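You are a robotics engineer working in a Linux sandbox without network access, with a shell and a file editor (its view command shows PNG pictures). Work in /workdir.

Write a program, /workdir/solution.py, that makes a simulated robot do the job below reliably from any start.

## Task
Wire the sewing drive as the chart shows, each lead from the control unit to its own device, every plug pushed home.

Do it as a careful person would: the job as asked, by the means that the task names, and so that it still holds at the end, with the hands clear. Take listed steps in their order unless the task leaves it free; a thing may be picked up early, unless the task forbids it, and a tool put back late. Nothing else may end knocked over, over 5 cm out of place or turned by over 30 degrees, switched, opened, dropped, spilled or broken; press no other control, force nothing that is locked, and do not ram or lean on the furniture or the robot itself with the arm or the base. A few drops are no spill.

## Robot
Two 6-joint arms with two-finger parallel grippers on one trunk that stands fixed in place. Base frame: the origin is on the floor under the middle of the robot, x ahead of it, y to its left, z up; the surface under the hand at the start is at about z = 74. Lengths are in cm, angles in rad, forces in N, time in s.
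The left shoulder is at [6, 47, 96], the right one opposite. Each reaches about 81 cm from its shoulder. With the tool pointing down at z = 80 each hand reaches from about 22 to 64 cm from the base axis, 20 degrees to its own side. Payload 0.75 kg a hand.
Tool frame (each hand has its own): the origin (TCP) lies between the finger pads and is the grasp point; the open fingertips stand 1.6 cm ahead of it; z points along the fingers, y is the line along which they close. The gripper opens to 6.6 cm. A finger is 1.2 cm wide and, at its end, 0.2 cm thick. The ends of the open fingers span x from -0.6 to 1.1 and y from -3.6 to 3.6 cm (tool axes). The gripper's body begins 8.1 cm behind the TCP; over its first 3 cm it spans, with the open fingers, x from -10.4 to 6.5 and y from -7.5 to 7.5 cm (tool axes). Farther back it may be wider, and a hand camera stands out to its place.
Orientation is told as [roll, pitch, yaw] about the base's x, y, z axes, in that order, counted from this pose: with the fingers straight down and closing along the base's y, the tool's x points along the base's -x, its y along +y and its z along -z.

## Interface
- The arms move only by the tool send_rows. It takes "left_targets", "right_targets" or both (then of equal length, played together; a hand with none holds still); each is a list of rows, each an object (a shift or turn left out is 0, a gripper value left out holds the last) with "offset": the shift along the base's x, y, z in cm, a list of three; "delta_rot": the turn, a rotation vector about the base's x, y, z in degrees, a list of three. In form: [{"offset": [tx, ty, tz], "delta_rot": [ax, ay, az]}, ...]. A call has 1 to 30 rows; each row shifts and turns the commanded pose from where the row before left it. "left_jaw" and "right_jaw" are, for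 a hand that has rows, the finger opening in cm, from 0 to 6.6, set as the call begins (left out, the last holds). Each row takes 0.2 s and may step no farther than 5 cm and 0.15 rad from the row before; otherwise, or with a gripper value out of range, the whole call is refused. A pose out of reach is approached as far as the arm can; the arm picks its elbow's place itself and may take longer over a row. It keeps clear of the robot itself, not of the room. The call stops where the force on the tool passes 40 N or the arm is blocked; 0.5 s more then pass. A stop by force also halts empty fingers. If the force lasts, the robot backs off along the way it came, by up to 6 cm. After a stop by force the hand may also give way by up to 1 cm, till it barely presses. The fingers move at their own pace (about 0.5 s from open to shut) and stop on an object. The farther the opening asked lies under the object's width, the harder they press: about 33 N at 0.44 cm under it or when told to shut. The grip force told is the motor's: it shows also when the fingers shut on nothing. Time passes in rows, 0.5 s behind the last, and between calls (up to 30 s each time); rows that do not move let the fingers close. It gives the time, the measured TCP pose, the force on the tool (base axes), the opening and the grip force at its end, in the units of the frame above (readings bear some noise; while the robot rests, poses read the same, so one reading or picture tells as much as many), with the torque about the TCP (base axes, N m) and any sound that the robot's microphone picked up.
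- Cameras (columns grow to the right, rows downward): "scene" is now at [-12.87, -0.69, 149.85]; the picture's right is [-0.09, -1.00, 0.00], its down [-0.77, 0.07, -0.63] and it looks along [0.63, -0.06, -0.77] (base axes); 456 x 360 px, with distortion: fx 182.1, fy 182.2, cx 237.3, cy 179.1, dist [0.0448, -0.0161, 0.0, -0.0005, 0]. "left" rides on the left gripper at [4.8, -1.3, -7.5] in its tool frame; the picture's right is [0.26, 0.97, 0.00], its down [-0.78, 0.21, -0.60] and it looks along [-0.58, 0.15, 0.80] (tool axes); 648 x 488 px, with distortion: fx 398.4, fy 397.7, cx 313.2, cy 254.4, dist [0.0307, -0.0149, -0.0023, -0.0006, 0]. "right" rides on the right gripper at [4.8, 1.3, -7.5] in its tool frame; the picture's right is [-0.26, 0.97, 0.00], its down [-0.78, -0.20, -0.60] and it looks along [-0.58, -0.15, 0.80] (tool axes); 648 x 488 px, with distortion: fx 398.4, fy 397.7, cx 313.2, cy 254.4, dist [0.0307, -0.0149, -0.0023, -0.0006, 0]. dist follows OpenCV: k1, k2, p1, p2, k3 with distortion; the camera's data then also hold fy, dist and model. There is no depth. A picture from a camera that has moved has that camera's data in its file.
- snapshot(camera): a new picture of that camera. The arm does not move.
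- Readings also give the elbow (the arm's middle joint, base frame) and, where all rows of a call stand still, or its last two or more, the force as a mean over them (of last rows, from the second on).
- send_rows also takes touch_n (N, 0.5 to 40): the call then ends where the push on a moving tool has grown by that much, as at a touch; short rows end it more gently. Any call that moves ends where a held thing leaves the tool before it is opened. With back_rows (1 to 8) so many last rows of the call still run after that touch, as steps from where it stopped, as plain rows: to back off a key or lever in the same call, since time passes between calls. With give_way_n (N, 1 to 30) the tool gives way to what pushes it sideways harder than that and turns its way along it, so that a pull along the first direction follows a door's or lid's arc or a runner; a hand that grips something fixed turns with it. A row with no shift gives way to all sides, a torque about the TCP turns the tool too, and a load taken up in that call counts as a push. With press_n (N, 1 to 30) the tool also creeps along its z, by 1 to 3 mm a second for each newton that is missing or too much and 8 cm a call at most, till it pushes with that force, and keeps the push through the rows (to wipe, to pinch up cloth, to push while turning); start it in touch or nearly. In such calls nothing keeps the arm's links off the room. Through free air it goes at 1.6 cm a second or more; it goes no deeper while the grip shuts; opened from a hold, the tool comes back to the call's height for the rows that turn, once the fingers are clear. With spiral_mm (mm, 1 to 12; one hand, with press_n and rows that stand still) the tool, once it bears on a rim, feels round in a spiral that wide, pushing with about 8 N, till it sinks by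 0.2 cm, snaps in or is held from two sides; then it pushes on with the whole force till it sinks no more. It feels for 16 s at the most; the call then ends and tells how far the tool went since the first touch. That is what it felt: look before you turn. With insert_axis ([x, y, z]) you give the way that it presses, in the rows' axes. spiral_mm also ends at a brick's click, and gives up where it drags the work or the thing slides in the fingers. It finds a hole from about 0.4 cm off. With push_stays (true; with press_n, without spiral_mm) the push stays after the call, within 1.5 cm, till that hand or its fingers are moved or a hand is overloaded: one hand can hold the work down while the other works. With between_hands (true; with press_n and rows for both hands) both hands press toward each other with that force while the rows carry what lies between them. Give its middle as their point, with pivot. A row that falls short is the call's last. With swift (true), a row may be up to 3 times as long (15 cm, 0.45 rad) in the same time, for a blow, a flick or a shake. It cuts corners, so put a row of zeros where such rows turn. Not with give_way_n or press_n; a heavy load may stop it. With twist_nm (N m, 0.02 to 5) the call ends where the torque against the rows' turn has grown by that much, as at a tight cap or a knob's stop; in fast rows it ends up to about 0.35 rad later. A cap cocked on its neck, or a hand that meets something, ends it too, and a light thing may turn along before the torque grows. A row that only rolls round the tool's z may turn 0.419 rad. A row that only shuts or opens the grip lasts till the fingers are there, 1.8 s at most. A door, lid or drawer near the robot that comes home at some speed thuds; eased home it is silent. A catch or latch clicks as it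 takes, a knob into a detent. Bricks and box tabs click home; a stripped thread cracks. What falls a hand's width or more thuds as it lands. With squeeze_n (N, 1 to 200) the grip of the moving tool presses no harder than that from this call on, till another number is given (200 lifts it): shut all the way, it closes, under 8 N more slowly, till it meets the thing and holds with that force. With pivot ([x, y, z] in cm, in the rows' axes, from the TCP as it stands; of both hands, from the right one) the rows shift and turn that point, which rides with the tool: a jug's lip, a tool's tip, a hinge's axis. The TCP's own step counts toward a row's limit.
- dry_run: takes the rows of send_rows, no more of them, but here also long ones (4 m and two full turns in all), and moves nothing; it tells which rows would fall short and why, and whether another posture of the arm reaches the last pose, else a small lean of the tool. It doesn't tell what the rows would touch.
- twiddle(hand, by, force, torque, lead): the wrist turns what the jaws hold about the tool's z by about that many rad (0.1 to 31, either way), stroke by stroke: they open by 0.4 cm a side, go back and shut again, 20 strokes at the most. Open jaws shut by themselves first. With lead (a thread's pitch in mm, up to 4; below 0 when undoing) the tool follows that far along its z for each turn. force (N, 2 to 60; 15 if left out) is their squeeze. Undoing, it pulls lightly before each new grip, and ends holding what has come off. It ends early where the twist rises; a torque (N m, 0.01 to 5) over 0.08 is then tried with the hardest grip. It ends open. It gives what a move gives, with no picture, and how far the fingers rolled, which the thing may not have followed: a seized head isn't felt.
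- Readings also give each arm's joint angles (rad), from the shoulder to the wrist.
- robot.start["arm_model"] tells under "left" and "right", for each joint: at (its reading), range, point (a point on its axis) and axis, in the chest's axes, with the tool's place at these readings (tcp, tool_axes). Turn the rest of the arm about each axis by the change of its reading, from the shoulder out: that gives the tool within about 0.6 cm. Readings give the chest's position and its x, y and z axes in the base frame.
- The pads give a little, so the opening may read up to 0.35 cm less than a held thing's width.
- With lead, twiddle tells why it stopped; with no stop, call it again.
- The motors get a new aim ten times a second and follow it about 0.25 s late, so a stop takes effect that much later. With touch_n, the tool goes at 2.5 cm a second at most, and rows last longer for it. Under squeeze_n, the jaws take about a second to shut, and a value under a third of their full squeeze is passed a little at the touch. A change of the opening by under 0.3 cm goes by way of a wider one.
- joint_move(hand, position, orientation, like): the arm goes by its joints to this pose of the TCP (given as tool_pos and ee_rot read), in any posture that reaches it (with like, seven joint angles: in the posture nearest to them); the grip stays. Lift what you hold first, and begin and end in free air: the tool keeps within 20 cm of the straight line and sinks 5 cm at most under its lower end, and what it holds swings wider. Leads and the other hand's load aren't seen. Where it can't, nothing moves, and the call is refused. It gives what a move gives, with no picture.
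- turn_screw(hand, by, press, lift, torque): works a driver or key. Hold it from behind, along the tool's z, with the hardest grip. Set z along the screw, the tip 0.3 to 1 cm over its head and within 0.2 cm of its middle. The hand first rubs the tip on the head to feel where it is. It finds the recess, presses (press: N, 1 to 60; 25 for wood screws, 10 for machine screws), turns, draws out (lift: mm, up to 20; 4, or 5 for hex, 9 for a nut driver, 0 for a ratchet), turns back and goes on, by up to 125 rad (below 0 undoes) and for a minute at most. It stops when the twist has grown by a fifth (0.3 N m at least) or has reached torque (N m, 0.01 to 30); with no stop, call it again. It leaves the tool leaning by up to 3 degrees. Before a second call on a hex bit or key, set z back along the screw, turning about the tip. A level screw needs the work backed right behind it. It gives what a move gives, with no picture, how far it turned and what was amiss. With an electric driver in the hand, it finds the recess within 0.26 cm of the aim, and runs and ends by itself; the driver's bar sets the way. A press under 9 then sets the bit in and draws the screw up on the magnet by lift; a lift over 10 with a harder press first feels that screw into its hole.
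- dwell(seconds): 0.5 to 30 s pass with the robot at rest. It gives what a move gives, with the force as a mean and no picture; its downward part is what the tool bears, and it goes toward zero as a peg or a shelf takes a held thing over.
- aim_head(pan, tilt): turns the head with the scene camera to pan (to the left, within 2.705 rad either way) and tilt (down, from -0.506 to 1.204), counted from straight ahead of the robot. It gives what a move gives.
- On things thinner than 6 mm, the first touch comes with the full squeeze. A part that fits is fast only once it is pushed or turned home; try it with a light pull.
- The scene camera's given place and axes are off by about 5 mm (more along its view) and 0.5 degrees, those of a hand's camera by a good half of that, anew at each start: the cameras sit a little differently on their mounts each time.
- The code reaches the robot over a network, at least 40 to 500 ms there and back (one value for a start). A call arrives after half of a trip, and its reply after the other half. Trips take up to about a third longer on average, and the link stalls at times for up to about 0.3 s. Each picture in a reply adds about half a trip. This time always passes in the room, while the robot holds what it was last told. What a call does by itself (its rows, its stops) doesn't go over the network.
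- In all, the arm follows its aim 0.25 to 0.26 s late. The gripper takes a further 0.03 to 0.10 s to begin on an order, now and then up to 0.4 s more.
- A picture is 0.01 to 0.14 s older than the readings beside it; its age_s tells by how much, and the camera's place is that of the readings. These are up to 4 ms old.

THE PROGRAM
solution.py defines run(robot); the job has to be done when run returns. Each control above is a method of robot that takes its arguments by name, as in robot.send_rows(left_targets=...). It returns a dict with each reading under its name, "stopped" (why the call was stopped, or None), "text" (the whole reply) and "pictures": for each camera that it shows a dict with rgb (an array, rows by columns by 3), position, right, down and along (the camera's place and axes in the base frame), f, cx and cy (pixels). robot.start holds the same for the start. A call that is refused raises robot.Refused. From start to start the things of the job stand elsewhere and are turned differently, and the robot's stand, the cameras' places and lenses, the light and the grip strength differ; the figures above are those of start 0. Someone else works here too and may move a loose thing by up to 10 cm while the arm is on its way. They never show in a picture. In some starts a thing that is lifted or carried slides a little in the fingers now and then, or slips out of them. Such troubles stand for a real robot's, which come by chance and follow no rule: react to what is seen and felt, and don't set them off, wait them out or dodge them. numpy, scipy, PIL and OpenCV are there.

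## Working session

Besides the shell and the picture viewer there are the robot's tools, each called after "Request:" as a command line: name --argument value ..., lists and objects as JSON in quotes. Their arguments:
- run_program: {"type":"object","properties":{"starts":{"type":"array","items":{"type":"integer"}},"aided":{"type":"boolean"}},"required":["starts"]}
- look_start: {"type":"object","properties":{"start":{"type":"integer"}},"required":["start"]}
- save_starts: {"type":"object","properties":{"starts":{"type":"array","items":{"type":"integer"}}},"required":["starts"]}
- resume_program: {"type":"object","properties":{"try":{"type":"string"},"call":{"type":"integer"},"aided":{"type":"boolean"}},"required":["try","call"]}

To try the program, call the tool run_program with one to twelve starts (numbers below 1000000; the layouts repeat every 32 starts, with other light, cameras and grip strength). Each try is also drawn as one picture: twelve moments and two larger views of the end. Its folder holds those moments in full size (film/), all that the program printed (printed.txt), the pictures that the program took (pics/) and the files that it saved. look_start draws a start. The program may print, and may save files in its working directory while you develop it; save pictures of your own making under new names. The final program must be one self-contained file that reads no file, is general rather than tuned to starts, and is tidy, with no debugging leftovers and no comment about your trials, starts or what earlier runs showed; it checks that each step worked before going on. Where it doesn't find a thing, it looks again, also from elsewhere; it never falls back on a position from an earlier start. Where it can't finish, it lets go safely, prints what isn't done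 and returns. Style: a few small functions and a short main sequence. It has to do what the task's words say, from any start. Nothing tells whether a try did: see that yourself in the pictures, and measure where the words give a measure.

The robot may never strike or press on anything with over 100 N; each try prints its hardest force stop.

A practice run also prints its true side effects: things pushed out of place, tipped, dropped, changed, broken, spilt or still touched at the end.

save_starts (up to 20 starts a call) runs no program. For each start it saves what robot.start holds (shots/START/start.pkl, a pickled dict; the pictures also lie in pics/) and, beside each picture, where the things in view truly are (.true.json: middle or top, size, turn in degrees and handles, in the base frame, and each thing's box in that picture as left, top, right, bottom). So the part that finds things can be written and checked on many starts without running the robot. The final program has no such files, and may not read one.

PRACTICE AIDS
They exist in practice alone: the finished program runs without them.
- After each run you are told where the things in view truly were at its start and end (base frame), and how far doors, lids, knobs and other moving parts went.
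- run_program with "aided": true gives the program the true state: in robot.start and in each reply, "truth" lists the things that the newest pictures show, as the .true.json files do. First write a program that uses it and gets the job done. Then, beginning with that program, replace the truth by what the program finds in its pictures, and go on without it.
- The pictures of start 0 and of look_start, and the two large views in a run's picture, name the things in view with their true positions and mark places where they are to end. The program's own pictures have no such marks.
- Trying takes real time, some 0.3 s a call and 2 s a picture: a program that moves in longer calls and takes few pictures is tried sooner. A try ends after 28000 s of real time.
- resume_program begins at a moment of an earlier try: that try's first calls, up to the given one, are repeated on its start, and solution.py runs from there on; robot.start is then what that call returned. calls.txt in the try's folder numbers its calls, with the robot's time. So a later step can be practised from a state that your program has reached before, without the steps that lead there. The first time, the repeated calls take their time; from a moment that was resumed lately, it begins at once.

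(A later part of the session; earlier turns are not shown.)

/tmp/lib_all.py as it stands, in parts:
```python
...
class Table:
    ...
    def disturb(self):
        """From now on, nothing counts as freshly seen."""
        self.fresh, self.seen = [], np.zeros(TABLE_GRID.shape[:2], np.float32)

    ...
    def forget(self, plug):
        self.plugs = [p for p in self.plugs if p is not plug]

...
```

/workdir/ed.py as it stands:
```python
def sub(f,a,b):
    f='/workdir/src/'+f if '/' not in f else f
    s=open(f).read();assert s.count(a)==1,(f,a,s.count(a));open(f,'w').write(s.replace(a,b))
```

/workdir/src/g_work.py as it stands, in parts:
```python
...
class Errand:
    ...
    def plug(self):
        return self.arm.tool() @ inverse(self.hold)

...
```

```bash
cd /workdir && cat src/f_plan.py
```

```text
# ---------------------------------------------------------------- choosing what to do

# A grasp pinches a plug that far along it; hold is the tool's pose in the plug's upright frame.
# A plain grasp serves for plugging in; crossed tells of a cable over the plug ahead of the fingers.
Grasp = namedtuple("Grasp", "cost arm plug along pitch posture hold opening plain crossed")
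Job = namedtuple("Job", "cost grasp socket spot")   # it ends in a socket or at a spot on the table
PITCHES = np.radians([-30, -15, 0, 10, 20, 28, 35, 40])
ALONGS = {-0.1: 0.0, -0.55: 0.3, 0.35: 0.3, -0.95: 1.0, 0.9: 1.5, -2.35: 3.0, 3.0: 3.0}   # with their costs
FINGER_GAP = 0.55
THIN = 0.35   # half the width of a plug's boot or tip
CABLE_LENGTH = 42.0
DETOUR = 7.0   # the cost of putting a plug down on the way
NO_LOAD = np.zeros((0, 3))


def clearance(tool, opening, leads, load=NO_LOAD):
    """The least distance of the hand and its load from what stands on the bench and from plugs that are home."""
    finger = FINGER_POINTS + opening / 2 * Y
    body = apply(tool, HAND)
    points = np.r_[body, apply(tool, np.r_[finger, finger * [1, -1, 1], load])]
    seated = [((-3.6, y - lead.shape.half_width, SOCKET_Z - 0.7), (0, y + lead.shape.half_width, SOCKET_Z + 0.7))
              for lead in leads.values() for y in lead.home]
    boxes = np.array(FIXTURES + seated, float)
    boxes = boxes[((boxes[:, 0] < points.max(0) + 2) & (boxes[:, 1] > points.min(0) - 2)).all(1)]
    near = points[points[:, 0] > -6, None]
    outside = np.maximum(np.maximum(boxes[:, 0] - near, near - boxes[:, 1]), 0)
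    return min(np.sqrt((outside ** 2).sum(-1).min(initial=4.0)), body[:, 2].min() - 1.2, points[:, 2].min() + 0.4)


def pinch(along, pitch, backward, axis_height):
    """The tool's pose in a level plug's frame, its fingers reaching down past the plug's axis."""
    height = 0.17 + 1.65 * np.cos(pitch) + 0.62 * abs(np.sin(pitch)) - axis_height
    return pose(along * X) @ tool_pose((height * np.tan(pitch) * (1 if backward else -1), 0, height), np.pi * backward, pitch)


def standing(plug, shape):
    """A lying plug's half width and the height of its axis."""
    return (shape.half_height, shape.half_width) if on_its_side(plug, shape) else (shape.half_width, shape.half_height)


def ways_to_grasp(arm, plug, table, failed):
    """Grasps on the body, boot or tip; next to the drive also ones with the hand leaning away from it."""
    shape = table.leads[plug.colour].shape
    half, height = standing(plug.pose, shape)
    frame, (cables, others) = upright(plug.pose), table.crowd(plug)
    tried = [g for g in failed if g.plug.colour == plug.colour and apart(g.plug.pose, plug.pose) < 2.5]
    leans = np.sign(frame[0, 1]) * np.array([0, 0.22, 0.44] if frame[0, 3] > -7 else [0])
    for along, lean in product([a for a in ALONGS if a < BODY_END + shape.tip - 1], leans):
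        inner = half if abs(along) < BODY_END else THIN
        reach = height - (inner + FINGER_GAP + 0.1) * abs(np.sin(lean))
        beside = (inner + 0.15, inner + FINGER_GAP + 0.5)
        crossed = covered(cables, frame, (along, BODY_END + shape.tip + 0.5), (0, half + 0.5)) > 0.4
        cost = ALONGS[along] + 6 * covered(cables, frame, (along - 0.85, along + 0.85), beside) + 2 * crossed
        cost += 6 * ramp(plug.score, 0.7, 0.45) + 6 * abs(lean)
        for pitch, backward in product(PITCHES, (False, True)) if reach > 0.3 else ():
            hold = pose(axes=turn(lean * X)) @ pinch(along, pitch, backward, reach)
            room, overhang = arm.room(frame @ hold), 2.2 * np.sin(pitch) * (1 if backward else -1)
            if room > 0.02 and (along > -BODY_END or overhang < 0.1):
                extra = 12 * covered(others, frame, (along - 0.8 + min(overhang, 0), along + 0.8 + max(overhang, 0)), beside)
                extra += 4 * ramp(room, 0.3, 0) + 1.5 * abs(pitch - 0.4)
                extra += sum(1 + 2 * (g.along == along) + (g.pitch == pitch) + (g.arm is arm) for g in tried)
                plain = not (backward or lean or on_its_side(plug.pose, shape)) and pitch >= 0 and -1 < along < 0.5
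                yield Grasp(cost + extra, arm, plug, along, pitch, (arm.name, pitch, backward, lean),
                            hold, 2 * (inner + FINGER_GAP), plain, crossed)


def way_into(arm, lead, y, hold, leads, margin):
    """The cost of seating a plug that is held like this, and the plug's pose at home; None if it can't be done."""
    ways = []
    for roll in np.radians([0, -12, 12, -22, 22, -32, 32] if lead.shape.round else [0]):
        tool = home_pose(y, roll) @ hold
        room = arm.room(np.array([shifted(tool, by) for by in ((0, 0, 0), (-lead.shape.tip - 4.5, 0, 0), (-3, 0, 4))])).min()
        if room > margin - 0.1:
            ways.append((4 * ramp(room, 0.45, 0) + abs(roll), roll))
    for cost, roll in sorted(ways):
        tool = home_pose(y, roll) @ hold
        if min(clearance(shifted(tool, up * Z), 2 * lead.shape.half_width + 0.6, leads) for up in (0, 3)) > 0.1 + margin:
            return cost, home_pose(y, roll)
    return None


def way_down(arm, spot, hold, sideways, leads):
    """The tool's pose for letting a plug go at a spot, or None; one on its side is let go leaning, to fall flat."""
    frames = [pose(1.2 * Z, turn(lean * X)) for lean in (0.8, -0.8)] if sideways else [pose(0.3 * Z)]
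    tools = [spot @ frame @ hold for frame in frames]
    return max([T for T in tools if arm.room(T) > 0.03 and clearance(T, 3, leads) > 0.35], key=arm.room, default=None)


def burial(lead, other, plug):
    """The harm in finishing a lead while another's plug lies within its loop.

    The plug may get covered, and lifting it links the two leads, which is the worse the less slack they have.
    """
    a, b = lead.circuit, other.circuit
    half, middle = abs(a.unit_y - a.device.y) / 2, (a.unit_y + a.device.y) / 2
    depth = np.sqrt(2 * (CABLE_LENGTH / np.pi) ** 2 - half ** 2)
    within = ramp(np.hypot(min(plug.pose[0, 3] + 4, 0) / depth, (plug.pose[1, 3] - middle) / (half + 1)), 1.3, 0.9)
    slack = 2 * CABLE_LENGTH - 2 * half - abs(b.unit_y - b.device.y)
    return within * (3 + 9 * (a.device.y * b.device.y < 0) * ramp(2 * abs(a.unit_y - b.unit_y) / slack, 0.4, 1))


class Planner:
    """Finds the cheapest next job: a plug straight into a socket, or else to a better spot on the table."""

    def __init__(self, arms, table):
        self.arms, self.table, self.leads = arms, table, table.leads
        self.failed, self.entries = [], {}

    def next_job(self, plugs):
        self.entries = {}
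        delay, closing = self.order_costs()
        best, choices = Job(np.inf, None, None, None), []
        for plug in sorted(plugs, key=lambda p: delay[p.colour]):
            if delay[plug.colour] < best.cost:
                grasps = [g._replace(cost=g.cost + delay[plug.colour])
                          for arm in self.arms for g in ways_to_grasp(arm, plug, self.table, self.failed)]
                choices.append(sorted(grasps, key=lambda g: g.cost))
                best = self.direct_job(choices[-1], closing[plug.colour], best)
        for grasps in choices:
            best = self.staging_job(grasps, best)
        return best if best.grasp else None

    def order_costs(self):
        """For each lead, the cost of taking it next, and the further cost of finishing it now."""
        leads = [lead for lead in self.leads.values() if lead.empty_sockets()]
        harm = {(a, b): sum(burial(a, b, plug) for plug in self.table.loose(b)) for a, b in permutations(leads, 2)}
        orders = {order: sum(harm[pair] for pair in combinations(order, 2)) for order in permutations(leads)}
        delay = {a.colour: min(cost for order, cost in orders.items() if order[0] is a) + 3 * (not a.home) for a in leads}
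        return delay, {a.colour: 0.5 * len(a.home) * sum(harm[a, b] for b in leads if b is not a) for a in leads}

    def fits(self, grasp):
        return clearance(upright(grasp.plug.pose) @ grasp.hold, grasp.opening, self.leads) > (0.35 if grasp.plain else 0.2)

    def entry_cost(self, arm, plug, y, along, pitch):
        lead, key = self.leads[plug.colour], (arm.name, y, along, pitch)
        if key not in self.entries:
            way = way_into(arm, lead, y, pinch(along, pitch, False, lead.shape.half_height), self.leads, 0.15)
            self.entries[key] = way[0] if way else np.inf
        return self.entries[key] + 0.3 * self.dragging(home_pose(y), plug)

    def other_end(self, plug):
        """Where the cable of this plug comes from, if that is known."""
        lead = self.leads[plug.colour]
        ends = [p.pose for p in self.table.loose(lead) if p is not plug] + [shifted(home_pose(y), -5 * X) for y in lead.home]
        return (ends + [plug.pose @ pose(-15 * X)])[0][:3, 3]

    def dragging(self, places, plug):
        """How far the lead's other end would be pulled along with this plug at these places."""
        return np.maximum(np.linalg.norm(places[..., :3, 3] - self.other_end(plug), axis=-1) - CABLE_LENGTH + 5, 0)

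    def direct_job(self, grasps, closing, best):
        for g in grasps:
            for y in self.leads[g.plug.colour].empty_sockets() if g.plain and g.cost + closing < best.cost else ():
                cost = g.cost + closing + self.entry_cost(g.arm, g.plug, y, g.along, g.pitch)
                if cost < best.cost and self.fits(g):
                    best = Job(cost, g, y, None)
        return best

    def spots_for(self, plug):
        """Level poses on the table, and what each costs as a stop on this plug's way to a socket."""
        lead, middle = self.leads[plug.colour], self.arms[0].base()[1, 3]
        headings = np.array([pose(axes=turn(yaw * Z)) for yaw in np.arange(12) * np.pi / 6])
        spots = np.array([pose((x, middle + y, lead.shape.half_height)) @ headings
                          for x, y in product(np.arange(-21, -8, 1.5), np.arange(-24, 24.1, 2))])
        onward = np.full(spots.shape[:2], 20.0)
        for arm, y, pitch in product(self.arms, lead.empty_sockets(), PITCHES[2:]):
            room = arm.room(spots @ pinch(-0.1, pitch, False, lead.shape.half_height))
            cost = self.entry_cost(arm, plug, y, -0.1, pitch) + 4 * ramp(room, 0.35, 0.05) + 1.5 * abs(pitch - 0.4)
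            onward = np.minimum(onward, np.where(room > 0.05, cost, 20))
        cost = 0.6 * onward + 0.2 * np.roll(onward, 1, axis=1) + 0.2 * np.roll(onward, -1, axis=1)
        crowd = cv2.dilate(np.maximum(*self.table.crowd(plug)), np.ones((3, 3), np.uint8))
        cost += covered(crowd, spots, (-2.2, 2 + lead.shape.tip), (0.2, 1), 0.4) + covered(crowd, spots, (-1.8, 1.8), (1, 2.6), 0.4)
        cost += (1 + 3 * len(lead.home)) * self.dragging(spots, plug)
        cost += np.maximum(TABLE_EDGE_X + 6 - spots[..., 0, 3] - (BODY_END + lead.shape.tip) * spots[..., 0, 0], 0)
        cost += 0.03 * np.linalg.norm(spots[..., :3, 3] - plug.pose[:3, 3], axis=-1)
        cost += 1.5 * (1 - (spots[..., :3, 0] * unit(spots[..., :3, 3] - self.other_end(plug))).sum(-1))
        return spots.reshape(-1, 4, 4), cost.ravel()

    def staging_job(self, grasps, best):
        postures = {}
        for g in grasps:
            if g.cost + DETOUR < best.cost and g.posture not in postures and self.fits(g):
                postures[g.posture] = g
        if postures:
            shape = self.leads[grasps[0].plug.colour].shape
            spots, spot_costs = self.spots_for(grasps[0].plug)
        for g in postures.values():
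            costs = g.cost + DETOUR + spot_costs + 30 * ramp(g.arm.room(spots @ g.hold), 0.15, 0.03)
            for k in np.argsort(costs)[:60]:
                if costs[k] < best.cost and way_down(g.arm, spots[k], g.hold, on_its_side(g.plug.pose, shape), self.leads) is not None:
                    best = Job(costs[k], g, None, spots[k])
        return best
```

```bash
cd /workdir && cat src/g_work.py
```

```text
# ---------------------------------------------------------------- getting about and looking

# Poses for first looks at the drive, for the left arm: x, y, z and yaw, pitch, roll in degrees.
FIRST_LOOKS = [(-23, 12, 17, -28, 8, 0), (-25, 10, 21, -15, 20, 0), (-13, 13, 9, -25, 20, 0),
               (-16, 17, 14, 40, 10, 10), (-10, 30, 9, 0, 5, -10), (-16, 38, 16, -55, 0, 0)]
CARRY_HEIGHT = 8.0


class Workplace:
    def __init__(self, robot):
        self.arms = [Arm(robot, name) for name in ("left", "right")]
        self.leads, self.parked = {}, set()
        self.table = Table(self.leads)
        self.planner = Planner(self.arms, self.table)
        self.chart_votes = np.zeros((len(CIRCUITS), len(COLOURS)))
        self.ajar = None   # a plug that sticks in its socket but is not home

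    def travel(self, arm, goal, opening=None, load=NO_LOAD):
        """Takes the hand to goal, with the other hand out of the way."""
        for other in self.arms:
            if other is not arm:
                self.park(other)
        self.parked.discard(arm)
        self.route(arm, goal, opening, load)

    def route(self, arm, goal, opening=None, load=NO_LOAD):
        """Goes up, across and down, by the first route that is clear."""
        start, routes, stride = arm.tool(), [], 2.5 if len(load) else 4.0
        width = arm.opening if opening is None else opening
        floor = min(0.8, *[clearance(T, width, self.leads, load) for T in (start, goal)]) - 0.15
        for back, height in product((0, 5, 10), (CARRY_HEIGHT, CARRY_HEIGHT + 3, CARRY_HEIGHT + 8)):
            up, over = [shifted(T, max(0, height - T[2, 3]) * Z) for T in (start, goal)]
            away, back_in = [shifted(T, -min(back, max(0, T[0, 3] + 22)) * X) for T in (up, over)]
            path = line(start, up, 2) + line(up, away, stride) + arm.swing(away, back_in, stride)
            path += line(back_in, over, stride) + line(over, goal, 1.5)
            path = [T for T, before in zip(path, [start] + path) if np.abs(gap(T, before)).max() > 1e-3] or [goal]
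            worst = min(min(clearance(T, width, self.leads, load) for T in path) - floor, 3 * (arm.room(np.array(path)).min() + 0.1))
            routes.append((worst, path))
            if worst > 0:
                break
        note('      route', len(routes), max(r[0] for r in routes)) if len(routes) > 8 else None
        arm.follow(max(routes, key=lambda r: r[0])[1], opening=opening)

    def park(self, arm):
        if arm not in self.parked:
            self.route(arm, tool_pose((-22, arm.base()[1, 3] + 44 * arm.side, 22)))
            self.parked.add(arm)

    def get_bearings(self, arm):
        """Calibrates an arm on the drive and the chart, and reads the chart on the way."""
        for x, y, z, yaw, pitch, roll in FIRST_LOOKS * 2:
            if len(arm.sightings) >= len(FIRST_LOOKS):
                return
            goal = tool_pose((x, y * arm.side, z), *np.radians([yaw * arm.side, pitch, roll * arm.side]))
            if not arm.sightings:
                goal[:3, 3] = min(x, -22), goal[1, 3], max(z, 17)
            while arm.room(goal) < 0.1 and abs(goal[1, 3]) < 45:
                goal = shifted(goal, (-0.5, 2 * arm.side, 0))
            self.travel(arm, goal)
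            view = arm.look()
            if view.located and view.shares:
                self.read_chart(view)
        if len(arm.sightings) < 3:
            raise Trouble(f"the {arm.name} camera does not find the drive")

    def read_chart(self, view):
        points = apply(CHART, [[(0, u + du, v + dv) for u, du, dv in product(CHART_PLUGS, (-0.6, 0, 0.6), (-0.3, 0.3))]
                               for v in CHART_ROWS])
        pixels, shown = view.project(points)
        self.chart_votes += np.array([(view.sample(view.shares[c], pixels) * shown).sum(1) for c in COLOURS]).T

    def assign_leads(self):
        rows, columns = linear_sum_assignment(-self.chart_votes)
        note('chart', self.chart_votes[rows, columns], [COLOURS[c] for c in columns])
        if (self.chart_votes[rows, columns] > 3).sum() < len(CIRCUITS) - 1:
            raise Trouble("the chart cannot be read")
        self.leads.update({COLOURS[c]: Lead(COLOURS[c], CIRCUITS[r]) for r, c in zip(rows, columns)})

    def look_down(self, place, height=18.0, yaw=0.0, rather=None):
        """A picture of a place from as steeply above as an arm can get; None if neither gets there."""
        def awkwardness(option):
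            arm, pitch, aside = option
            return pitch + 0.04 * aside + 0.3 * (arm is not (rather or self.arms[int(place[1] < arm.base()[1, 3])]))

        for arm, pitch, aside in sorted(product(self.arms, np.radians([-22, -12, 0, 12]), (0, 4, 8, 14)), key=awkwardness):
            goal = tool_pose((0, 0, height), yaw, pitch)
            camera = goal @ arm.mount()
            ray = camera[:3, 2] - 0.12 * camera[:3, 1]
            goal = shifted(goal, np.r_[place[:2], 0] - camera[:3, 3] + ray * camera[2, 3] / ray[2] + aside * arm.side * Y)
            if arm.room(goal) > 0.03 and clearance(goal, OPEN, self.leads) > 1:
                self.travel(arm, goal, OPEN)
                return arm.look()
        return None

    def look_at_table(self, place, height=18.0, yaw=0.0, rather=None):
        view = self.look_down(place, height, yaw, rather)
        if view:
            self.table.update(view)

    def search(self, leads, near):
        """Looks over the table, from near outward and then from closer, till these leads' plugs are accounted for."""
        middle = self.arms[0].base()[1, 3]
        high = [((-13, middle + y), 21, 0) for y in (-44, -27, -9, 9, 27, 44)]
        low = [((x, y), 13, yaw) for y in np.arange(-48, 49, 12) for x, yaw in ((-6, 0), (-20, 0.6 * np.sign(y)))]
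        for stations in (high, low):
            for place, height, yaw in sorted(stations, key=lambda s: np.linalg.norm(np.subtract(s[0], near[:2]))):
                missing = [lead for lead in leads if len(self.table.loose(lead)) < len(lead.empty_sockets())]
                if any(stations is high or self.table.shows_cable(lead, place) for lead in missing):
                    self.look_at_table(place, height, yaw)

    def choose_job(self):
        """The next job, for a plug and a spot that have been seen since anything was last moved."""
        if self.ajar:
            plug, self.ajar = self.ajar, None
            return self.planner.next_job([plug])
        job, searched = None, False
        for _ in range(10):
            job = self.planner.next_job(self.table.plugs)
            if job is None:
                if searched:
                    break
                self.table.plugs, searched = [], True
                self.search(self.leads.values(), self.arms[0].tool()[:3, 3])
            elif not self.table.is_fresh(job.grasp.plug):
                plug = job.grasp.plug
                self.look_at_table(plug.pose[:3, 3], rather=job.grasp.arm)
                self.table.forget(plug)
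                self.search([self.leads[plug.colour]], plug.pose[:3, 3])
            elif job.spot is not None and covered(self.table.seen, job.spot, (-2, 2), (0, 2)) < 8 and not searched:
                self.look_at_table(job.spot[:3, 3], rather=job.grasp.arm)
            else:
                break
        return job

    def inspect(self, lead, y, view, snapped=True):
        """Notes whether a socket's plug is home, part of the way in or missing; in doubt it looks again."""
        home, shape, found = home_pose(y), lead.shape, None
        for yaw in (None, 0.0, 0.5 * np.sign(y + 0.1)):
            view = view if yaw is None else self.look_down((-3, y), 14, yaw)
            if view and view.project(apply(home, shape.body))[1].mean() > 0.5:
                seen = fit_plug(view, lead.colour, shape, home, (1.0, 0.08, 0.08, 0.3 if shape.round else 0.05, 0.05, 0.05),
                                [(-out, 0, 0, 0, 0, 0) for out in np.arange(0, shape.tip, 0.6)])
                note('home fit', lead.colour, y, seen.score, gap(seen.pose, home) * [1, 1, 1, 57, 57, 57])
                if seen.score > 0.4 and np.linalg.norm(gap(seen.pose, home)[1:3]) < 0.5:
                    found = seen
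                    if snapped and seen.pose[0, 3] > home[0, 3] - 0.3:
                        lead.home.add(y)
                        return view
        lead.home.discard(y)
        self.ajar = found
        return view

    def all_still_home(self):
        view = None
        for y, lead in sorted((y, lead) for lead in self.leads.values() for y in lead.home):
            view = self.inspect(lead, y, view)
            if self.undone():
                return False
        return True

    def undone(self):
        return [f"the {lead.colour} lead is not in the {lead.place_name(y)}"
                for lead in self.leads.values() for y in lead.empty_sockets()]


# ---------------------------------------------------------------- handling a plug

SLIDES = [(x, 0, z, 0, pitch, 0) for x, z, pitch in
          [(0.6, 0, 0), (-0.6, 0, 0), (0, -0.5, 0), (0, 0.5, 0), (0, 0, 0.3), (0, 0, -0.3), (-1.2, 0, 0), (1.2, 0, 0)]]
# Shifts along y and z with which a socket is tried.
AIMS = [(0, 0), (0, 0), (0, 0.17), (0, -0.17), (0.17, 0), (-0.17, 0)]


class Errand:
    """One job under way. hold is the tool's pose in the frame of the plug between the fingers."""

    def __init__(self, place, job):
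        self.place, self.job, self.arm = place, job, job.grasp.arm
        self.lead = place.leads[job.grasp.plug.colour]
        self.colour, self.shape = self.lead.colour, self.lead.shape
        self.hold = job.grasp.hold
        self.sideways = on_its_side(job.grasp.plug.pose, self.shape)
        self.refuge = None   # a spot where the plug can be laid down again
        self.left_in_socket = self.job.grasp.plug.pose[2, 3] > SOCKET_Z - 0.7

    def plug(self):
        return self.arm.tool() @ inverse(self.hold)

    def in_socket(self):
        tip = apply(self.plug(), (BODY_END + self.shape.tip) * X)
        return tip[0] > -0.4 and abs(tip[2] - SOCKET_Z) < 1

    def pick_up(self):
        arm, plug, shape = self.arm, self.job.grasp.plug, self.shape
        self.place.travel(arm, shifted(upright(plug.pose) @ self.hold, 2.8 * Z), self.job.grasp.opening)
        seen = fit_plug(arm.look(), self.colour, shape, plug.pose, (0.4, 0.4, 0.12, 0.08, 0.05, 0.15),
                        [(0,) * 6, (0.6, 0, 0, 0, 0, 0), (-0.6, 0, 0, 0, 0, 0)])
        note('hover fit', seen.score, gap(seen.pose, plug.pose) * [1, 1, 1, 57, 57, 57], truth_gap(seen))
        if seen.score < 0.35:
            raise Trouble(f"the {self.colour} plug is no longer where it was seen")
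        frame = upright(seen.pose)
        frame[2, 3] = max(standing(plug.pose, shape)[1], frame[2, 3] - 0.15)
        goal = frame @ self.hold
        arm.go(shifted(goal, 1.3 * Z))
        arm.glide(shifted(goal, 1.3 * Z), goal, 0.45)
        note('down', gap(arm.tool(), goal) * [1, 1, 1, 57, 57, 57])
        arm.grip(0)
        note('width', arm.opening)
        on_body = abs(self.job.grasp.along) < BODY_END
        if not any(-0.4 < arm.opening - 2 * size < 0.15 for size in ((shape.half_width, shape.half_height) if on_body else (THIN,))):
            raise Trouble(f"the fingers did not close on the {self.colour} plug alone")
        if on_body and not shape.round:
            self.sideways = arm.opening < shape.half_width + shape.half_height
        reached = inverse(frame) @ arm.tool()
        self.hold = nudged(reached, -gap(reached, self.hold) * [0, 1, 0, 1, 0, 1])

    def draw_out(self):
        """Slides the plug back out of a socket, or from under a cable that crosses it."""
        arm, stuck = self.arm, self.in_socket()
        length = BODY_END + self.shape.tip - self.job.grasp.along + 2.5
        for distance in (length, length - 2) if stuck or self.job.grasp.crossed else ():
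            goal = shifted(arm.tool(), 0.4 * (not stuck) * Z - distance * self.plug()[:3, 0])
            if arm.room(goal) > -0.02 and clearance(goal, arm.opening, self.place.leads) > 0.2:
                arm.go(goal, 0.8)
                break
        self.refuge = upright(self.plug())
        self.refuge[:3, 3] = np.clip(self.refuge[0, 3], -22, -7), self.refuge[1, 3], self.shape.half_height

    def check_hold(self):
        """Sees how the plug sits between the fingers now."""
        view, expected = self.arm.look(), self.plug()
        seen = fit_plug(view, self.colour, self.shape, expected, (0.15, 0.06, 0.1, 0.02, 0.05, 0.02))
        if seen.score < 0.7 or apart(seen.pose, expected) > 0.25:
            slid = fit_plug(view, self.colour, self.shape, expected, (0.8, 0.06, 0.6, 0.02, 0.3, 0.02), [(0,) * 6] + SLIDES)
            seen = slid if slid.score > seen.score + 0.05 else seen
        note('hold fit', view.located, seen.score, gap(inverse(expected) @ seen.pose, np.eye(4)) * [1, 1, 1, 57, 57, 57], truth_gap(seen), self.arm.opening)
        if seen.score < 0.3:
            raise Trouble(f"the {self.colour} plug is not seen between the fingers")
        self.hold = inverse(seen.pose) @ self.arm.tool()

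    def carry(self, tool):
        self.place.travel(self.arm, tool, load=apply(inverse(self.hold), np.concatenate(whole(self.shape))))
        if not self.arm.holds():
            raise Trouble(f"the {self.colour} plug has slipped out of the fingers")

    def let_go(self):
        """Opens just enough, then draws the fingers away along themselves and upward."""
        arm, opening = self.arm, min(OPEN, max(self.arm.opening, 1.3) + 1.0)
        self.left_in_socket = self.in_socket() or (self.left_in_socket and self.refuge is None)
        for _ in range(3):
            arm.grip(opening)
            if arm.opening > opening - 0.25:
                break
        tool = arm.tool()
        arm.go(shifted(tool, 1.5 * Z - 3 * tool[:3, 2]), 1.0)

    def put_down(self, spot):
        hold = self.job.grasp.hold
        ways = [way_down(self.arm, spot, hold, sideways, self.place.leads) for sideways in (self.sideways, False)]
        goal = next((tool for tool in ways if tool is not None), shifted(spot @ hold, 0.5 * Z))
        self.carry(shifted(goal, 1.5 * Z))
        self.arm.go(goal, 0.8)
        self.let_go()

    def entry(self):
        way = way_into(self.arm, self.lead, self.job.socket, self.hold, self.place.leads, 0.0)
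        if way is None:
            raise Trouble(f"the {self.colour} plug sits too awkwardly in the fingers")
        return way[1]

    def seat(self):
        """Brings the plug to its socket and pushes it home."""
        def before(distance):
            return shifted(home, -(self.shape.tip + distance) * X) @ self.hold

        arm, home = self.arm, self.entry()
        arm.snapped = False
        self.carry(shifted(before(4.5), 3 * Z))
        self.check_hold()
        for dy, dz in AIMS:
            home = shifted(self.entry(), (0, dy, dz))
            arm.go(before(4.2))
            arm.go(before(2.2), 0.7)
            self.check_hold()
            arm.follow([before(1.7)], learning=0.7)
            arm.glide(before(1.7), before(0.2), 0.3)
            note('at rim', gap(arm.tool(), before(0.2)) * [1, 1, 1, 57, 57, 57], 'room', arm.room(arm.tool()), arm.force)
            if self.push_home(home):
                return self.let_go()
            arm.go(before(1.5), 0.7)
        raise Trouble(f"the {self.colour} plug does not go into the {self.lead.place_name(self.job.socket)}")

    def push_home(self, home):
        """Pushes in, harder only while the plug rests and the way that the socket guides it; true once it has snapped in."""
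        def to_go():
            return home[0, 3] - self.plug()[0, 3]

        aim, force, stopped = home, 1.0, None
        while not (self.arm.snapped or stopped) and force < (8 if to_go() > self.shape.tip - 0.2 else 20):
            left, stride = to_go(), 0.55 if force < 3 else 0.35 if force < 8 else 0.2
            if left < self.shape.tip - 0.5:
                aim = nudged(aim, 0.5 * gap(self.plug(), aim) * [0, 1, 1, 1, 1, 1])
            stopped = self.arm.push(shifted(aim, -max(left - stride, -0.1) * X) @ self.hold, force)
            note('  push', force, gap(self.plug(), home) * [1, 1, 1, 57, 57, 57], self.arm.force, stopped, self.arm.snapped)
            force += 3 * (left - to_go() < 0.4 * stride or to_go() < -0.1)
        self.arm.relax()
        return self.arm.snapped

    def give_up(self):
        """Lays down what the hand may still hold, and lifts the hand away."""
        self.arm.relax()
        if self.arm.holds() and self.refuge is not None and not self.in_socket():
            try:
                return self.put_down(self.refuge)
            except Trouble as trouble:
                print(trouble)
        self.let_go()


# ---------------------------------------------------------------- the job

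def carry_out(place, job):
    errand, table, plug = Errand(place, job), place.table, job.grasp.plug
    note('JOB', errand.arm.name, plug.colour, 'cost %.1f grasp %.1f' % (job.cost, job.grasp.cost), job.grasp.along, 'pitch %d' % np.degrees(job.grasp.pitch), 'back' * job.grasp.posture[2], 'lean %.1f' % job.grasp.posture[3], 'crossed' * int(job.grasp.crossed), 'side' * int(errand.sideways), 'from', brief(plug.pose), 'to', job.socket if job.spot is None else brief(job.spot))
    table.forget(plug)
    table.disturb()
    try:
        errand.pick_up()
        errand.draw_out()
        if job.spot is None and not errand.sideways:
            errand.seat()
        else:
            errand.put_down(errand.refuge if job.spot is None else job.spot)
    except Trouble as trouble:
        print(trouble)
        note('TROUBLE', trouble)
        place.planner.failed.append(job.grasp)
        errand.give_up()
    hand = errand.arm.tool()[:3, 3]
    if errand.refuge is not None:
        table.cables[plug.colour][:] = False
    if job.socket is not None and errand.left_in_socket:
        place.inspect(errand.lead, job.socket, errand.arm.look(), errand.arm.snapped)
    note('HOME', plug.colour, job.socket) if job.socket in errand.lead.home else None
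    if job.socket not in errand.lead.home and not place.ajar:
        place.look_at_table(hand)
        place.search([errand.lead], hand)


def wire_all(place):
    for _ in range(40):
        try:
            if not place.undone() and place.all_still_home():
                return
            job = place.choose_job()
            if job is None:
                return
            carry_out(place, job)
        except Trouble as trouble:
            print(trouble)
            note('TROUBLE outside', trouble)


def run(robot):
    cv2.setNumThreads(1)
    place = Workplace(robot)
    try:
        for arm in place.arms:
            place.get_bearings(arm)
        place.assign_leads()
        place.search(place.leads.values(), place.arms[1].tool()[:3, 3])
        wire_all(place)
        for arm in place.arms:
            place.park(arm)
    except Trouble as trouble:
        print(trouble)
    print("\n".join(place.undone()) or ("all plugs are home" if place.leads else "nothing is wired"))
```

```bash
cd /workdir && cat devtools.py devrun.py solution.py ed.py shots.py t14.py
```

```text
import sys,pickle,numpy as np,cv2,time
np.set_printoptions(precision=2,suppress=True,linewidth=220)
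def load_lib(parts='abcdefgh'):
    import glob,types
    m=types.ModuleType('lib');sys.modules['lib']=m
    src=''.join(open(f).read() for f in sorted(glob.glob('/workdir/src/*.py')) if f.split('/')[-1][0] in parts)
    import os
    if not os.path.exists('/tmp/lib_all.py') or open('/tmp/lib_all.py').read()!=src: open('/tmp/lib_all.py','w').write(src)
    exec(compile(src,'/tmp/lib_all.py','exec'),m.__dict__);return m
class Spy:
    """records calls and the newest truth"""
    def __init__(s,robot,n=0): s.r=robot;s.start=robot.start;s.Refused=robot.Refused;s.n=n;s.truth=robot.start.get('truth');s.pic=None
    def __getattr__(s,k):
        if k.startswith('__'): raise AttributeError(k)
        def f(**a):
            s.n+=1;r=getattr(s.r,k)(**a)
            if r.get('truth'): s.truth=r['truth']
            if r.get('pictures'): s.pic=list(r['pictures'].values())[0]
            return r
        return f
    def __reduce__(s): return (int,(s.n,))
_out=None
def log(*a):
    global _out
    if _out is None: _out=open('out.txt','w')
    print(*a,file=_out,flush=True)
def true_plugs(truth,o,name):
    out=[]
    for t in truth or []:
        if t['name']==name+' plug': out.append((np.array(t['centre'])-o,np.radians(t['yaw']+90),t['tilt']))
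    return out
shots=[]
def install(L,robot):
    import atexit
    def look(a,tag='',name=None):
        c0=a.camera_model(a.q)[0];v=a.look()
        log(robot.n,a.name,'LOOK',tag,v.located,'room %.2f'%a.room(a.tool()),'jump',L.gap(v.camera,c0)*[1,1,1,57,57,57],[ (t['centre'],t['yaw'],t['tilt']) for t in robot.truth or [] if t['name']==str(name)+' plug'])
        shots.append(dict(name=a.name,pic=robot.pic,camera=v.camera,mount=a.mount(),tool=a.tool(),opening=a.opening,truth=robot.truth,tag=tag,q=a.q))
        pickle.dump(shots,open('shots.pkl','wb'));return v
    def st(a,goal,tag=''):
        log(robot.n,tag,'t',a.reply['t'],'miss',L.gap(a.tool(),goal)*[1,1,1,57,57,57],'lead',L.gap(a.command,a.forward(a.q))[:3],'F',a.force,'w',a.opening,a.reply['stopped'],[l for l in a.reply['text'].split('\n') if not l.startswith(('left','right','chest','t:'))])
    return look,st
"""dev wrapper: logging, shots, checkpoints"""
from devtools import *
import devtools,os,traceback,gzip
ORIG={0:(48,-7),1:(48,3),2:(53,3),4:(53,8)}
def make(robot,n=0):
    L=load_lib();robot=Spy(robot,n);t0=time.time();st={'o':None,'arm':None}
    L.note=lambda *a: log(robot.n,*[('%.2f'%x if isinstance(x,(float,np.floating)) else x) for x in a])
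    L.brief=lambda T:'(%.1f %.1f %.1f yaw %d)'%(*T[:3,3],np.degrees(np.arctan2(T[1,0],T[0,0])))
    def origin():
        for t in robot.truth or []:
            if t['name']=='wiring chart': st['o']=(np.array(t['centre']),np.radians(t['yaw']+90))
        if st['o'] is None: return None
        c,y=st['o'];return L.pose(c*[1,1,0]+74*L.Z,L.turn(y*L.Z))@L.pose((-17.4,4.5,0))
    def truth_gap(p):
        B=origin()
        if B is None: return ''
        tip={'yellow':3,'green':3,'white':.95,'red':.9,'blue':1.3}[p.colour]
        c=[L.inverse(B)@L.pose(t['centre'],L.turn(np.radians(t['yaw']+90)*L.Z)@L.turn(np.radians(t['tilt']-90)*L.Y))@L.pose(((1-tip)/2,0,0)) for t in robot.truth if t['name']==p.colour+' plug']
        if not c: return 'no truth'
        T=min(c,key=lambda T:L.apart(T,p.pose));D=L.inverse(T)@p.pose
        return 'vs truth %s pitch %.1f yaw %.1f'%(D[:3,3],-np.degrees(D[2,0]),np.degrees(D[1,0]))
    L.truth_gap=truth_gap
    look=L.Arm.look;os.makedirs('shots',exist_ok=True)
    def look2(a,*k,**kw):
        c0=a.camera_model(a.q)[0];v=look(a,*k,**kw);origin()
        log(robot.n,'   look',a.name,v.located,L.brief(a.tool()),'jump',(L.gap(v.camera,c0)*[1,1,1,57,57,57]),'rt %d'%(time.time()-t0))
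        pickle.dump(dict(n=robot.n,name=a.name,pic={**robot.pic,'rgb':cv2.imencode('.png',robot.pic['rgb'])[1]},camera=v.camera,mount=a.mount(),tool=a.tool(),opening=a.opening,truth=robot.truth,q=a.q,wood=a.wood,bench=origin()),open('shots/%04d.pkl'%robot.n,'wb'))
        return v
    L.Arm.look=look2
    choose=L.Workplace.choose_job
    def choose2(p):
        pickle.dump(p,gzip.open('ck_%d.pkl'%robot.n,'wb',1));log(robot.n,'CHECKPOINT cpu %d'%time.process_time())
        j=choose(p);log(robot.n,'   plugs',[(q.colour[0],L.brief(q.pose),round(float(q.score),2)) for q in p.table.plugs]);return j
    L.Workplace.choose_job=choose2
    return L,robot
def run(robot):
    L,robot=make(robot)
    try: L.run(robot)
    except Exception: log(traceback.format_exc());raise
def resume(robot,run_,n):
    L,robot=make(robot,n)
    p=pickle.load(gzip.open('/workdir/runs/%s/ck_%d.pkl'%(run_,n),'rb'))
    for a in p.arms: a.robot=robot
    return L,robot,p
import os
os.environ['OPENBLAS_NUM_THREADS']='1'
import sys; sys.path.insert(0,'/workdir')
from devrun import run
def sub(f,a,b):
    f='/workdir/src/'+f if '/' not in f else f
    s=open(f).read();assert s.count(a)==1,(f,a,s.count(a));open(f,'w').write(s.replace(a,b))
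"""shots.py run 'sel' cols scale : sel = list of call numbers or lo-hi"""
from devtools import *
from grid import grid
import glob,os
def folder(r): return sorted(glob.glob('/workdir/runs/*/'),key=os.path.getmtime)[-1] if r=='.' else glob.glob('/workdir/runs/'+r+'*/')[0]
def shot(d,n):
    s=pickle.load(open(d+'shots/%04d.pkl'%n,'rb'));s['pic']['rgb']=cv2.imdecode(s['pic']['rgb'],1);return s
def numbers(d,sel):
    al=[int(os.path.basename(f)[:4]) for f in sorted(glob.glob(d+'shots/*.pkl'))];out=[]
    for p in sel.split(','):
        lo,hi=(p.split('-')*2)[:2];out+=[n for n in al if int(lo)<=n<=int(hi)]
    return out
if __name__=='__main__':
    d=folder(sys.argv[1]);ims=[]
    for n in numbers(d,sys.argv[2]):
        s=shot(d,n);im=s['pic']['rgb'][::-1,::-1,::-1].copy();cv2.putText(im,'%d %s'%(n,s['name'][0]),(5,35),0,1.2,(255,255,0),2);ims.append(im)
    grid(ims,int(sys.argv[3]),'/workdir/v/a.png',flip=False,scale=float(sys.argv[4]))
from devtools import *
import dev,types
L=load_lib();L.note=lambda *a:None
br=lambda T:'(%.0f %.0f yaw %d)'%(*T[:2,3],np.degrees(np.arctan2(T[1,0],T[0,0])))
for s in map(int,sys.argv[1:]):
    T=dev.things(s);ch=[t for t in T if t['name']=='wiring chart']
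    if not ch: continue
    o=np.array(ch[0]['centre'])*[1,1,0]+[-17.4,4.5,74]
    p=L.Workplace(types.SimpleNamespace(start=dev.load(s)))
    for a in p.arms: a.bench_guess=o
    p.leads.update({c:L.Lead(c,k) for c,k in zip(['yellow','red','blue','green','white'],L.CIRCUITS)})
    for t in T:
        if t['name'].endswith('plug'):
            c=t['name'].split()[0];P=L.pose(np.array(t['centre'])-o,L.turn(np.radians(t['yaw']+90)*L.Z))@L.pose(((1-p.leads[c].shape.tip)/2,0,0))
            p.table.plugs.append(L.Plug(c,P,.8))
    print('START',s,o)
    for k in range(25):
        t0=time.process_time();j=p.planner.next_job(p.table.plugs)
        if j is None: break
        g=j.grasp;print('  %.1fs'%(time.process_time()-t0),g.arm.name,g.plug.colour,'%.1f'%j.cost,g.along,'%d'%np.degrees(g.pitch),'back'*g.posture[2],g.posture[3],br(g.plug.pose),'->',j.socket if j.spot is None else br(j.spot))
        p.table.forget(g.plug);to=L.home_pose(j.socket) if j.spot is None else j.spot
        for q in p.table.loose(p.leads[g.plug.colour]):
            d=q.pose[:3,3]-to[:3,3];d[2]=0
            if np.linalg.norm(d)>38: q.pose[:2,3]=(to[:3,3]+38*L.unit(d))[:2];q.pose[:3,:3]=L.turn(np.arctan2(d[1],d[0])*L.Z)
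        if j.spot is None: p.leads[g.plug.colour].home.add(j.socket)
        else: p.table.plugs.append(L.Plug(g.plug.colour,j.spot.copy(),.8))
    print('  left',p.undone())
```

```bash
cd /workdir && cat > e1.py <<'EOF'
from ed import sub
sub('f_plan.py',"        self.failed, self.entries = [], {}\n","        self.failed, self.entries = [], {}\n        self.in_hand = None   # the lead whose plug was last moved to a better spot\n")
sub('f_plan.py',"if order[0] is a) + 3 * (not a.home) for a in leads}","if order[0] is a)\n                 + 3 * (not a.home) + 4 * (a is not self.in_hand) for a in leads}")
sub('g_work.py',"    table.forget(plug)\n    table.disturb()\n","    place.planner.in_hand = None if job.spot is None else errand.lead\n    table.forget(plug)\n    table.disturb()\n")
sub('/workdir/t14.py',"        p.table.forget(g.plug);","        p.planner.in_hand=None if j.spot is None else p.leads[g.plug.colour]\n        p.table.forget(g.plug);")
EOF
python3 e1.py && python3 t14.py 1 3 && free -m && df -h /workdir | tail -1
```

```text
START 1 [47.5  3.  74. ]
  0.7s left red 20.1 -0.1 0  -0.0 (-17 -8 yaw 73) -> 22.5
  0.8s left blue 17.4 -0.95 28  0.0 (-10 14 yaw -96) -> 0.0
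  2.9s right red 17.4 -0.1 20  -0.0 (-11 -8 yaw 94) -> (-16 -7 yaw -90)
  0.5s left red 8.4 -0.1 20  0.0 (-16 -7 yaw -90) -> 4.2
  2.7s left blue 13.3 -0.1 20  0.0 (-13 14 yaw -99) -> (-18 -3 yaw 180)
  0.3s right blue 1.9 -0.1 10  -0.0 (-18 -3 yaw 180) -> -20.0
  2.0s right yellow 12.5 -0.1 35  0.0 (-6 -35 yaw -67) -> 8.4
  2.3s right yellow 17.8 -2.35 0  0.22 (-2 -30 yaw -91) -> (-12 -5 yaw -90)
  0.3s left yellow 1.1 -0.1 20  0.0 (-12 -5 yaw -90) -> 37.0
  1.0s right white 7.1 -0.1 28  -0.0 (-16 2 yaw 92) -> -8.4
  0.3s right white 4.7 -0.1 28  -0.0 (-12 2 yaw 92) -> -39.5
  0.9s left green 10.9 -0.1 28  -0.0 (-11 44 yaw 73) -> -4.2
  1.3s left green 13.1 -0.1 10  -0.0 (-6 34 yaw 96) -> (-18 -1 yaw 150)
  0.3s right green 0.5 -0.1 20  -0.0 (-18 -1 yaw 150) -> -30.5
  left []
               total        used        free      shared  buff/cache   available
Mem:            3987         350        3546          13         309        3636
Swap:              0           0           0
/dev/vda        252G  2.2G   79G   3% /
```

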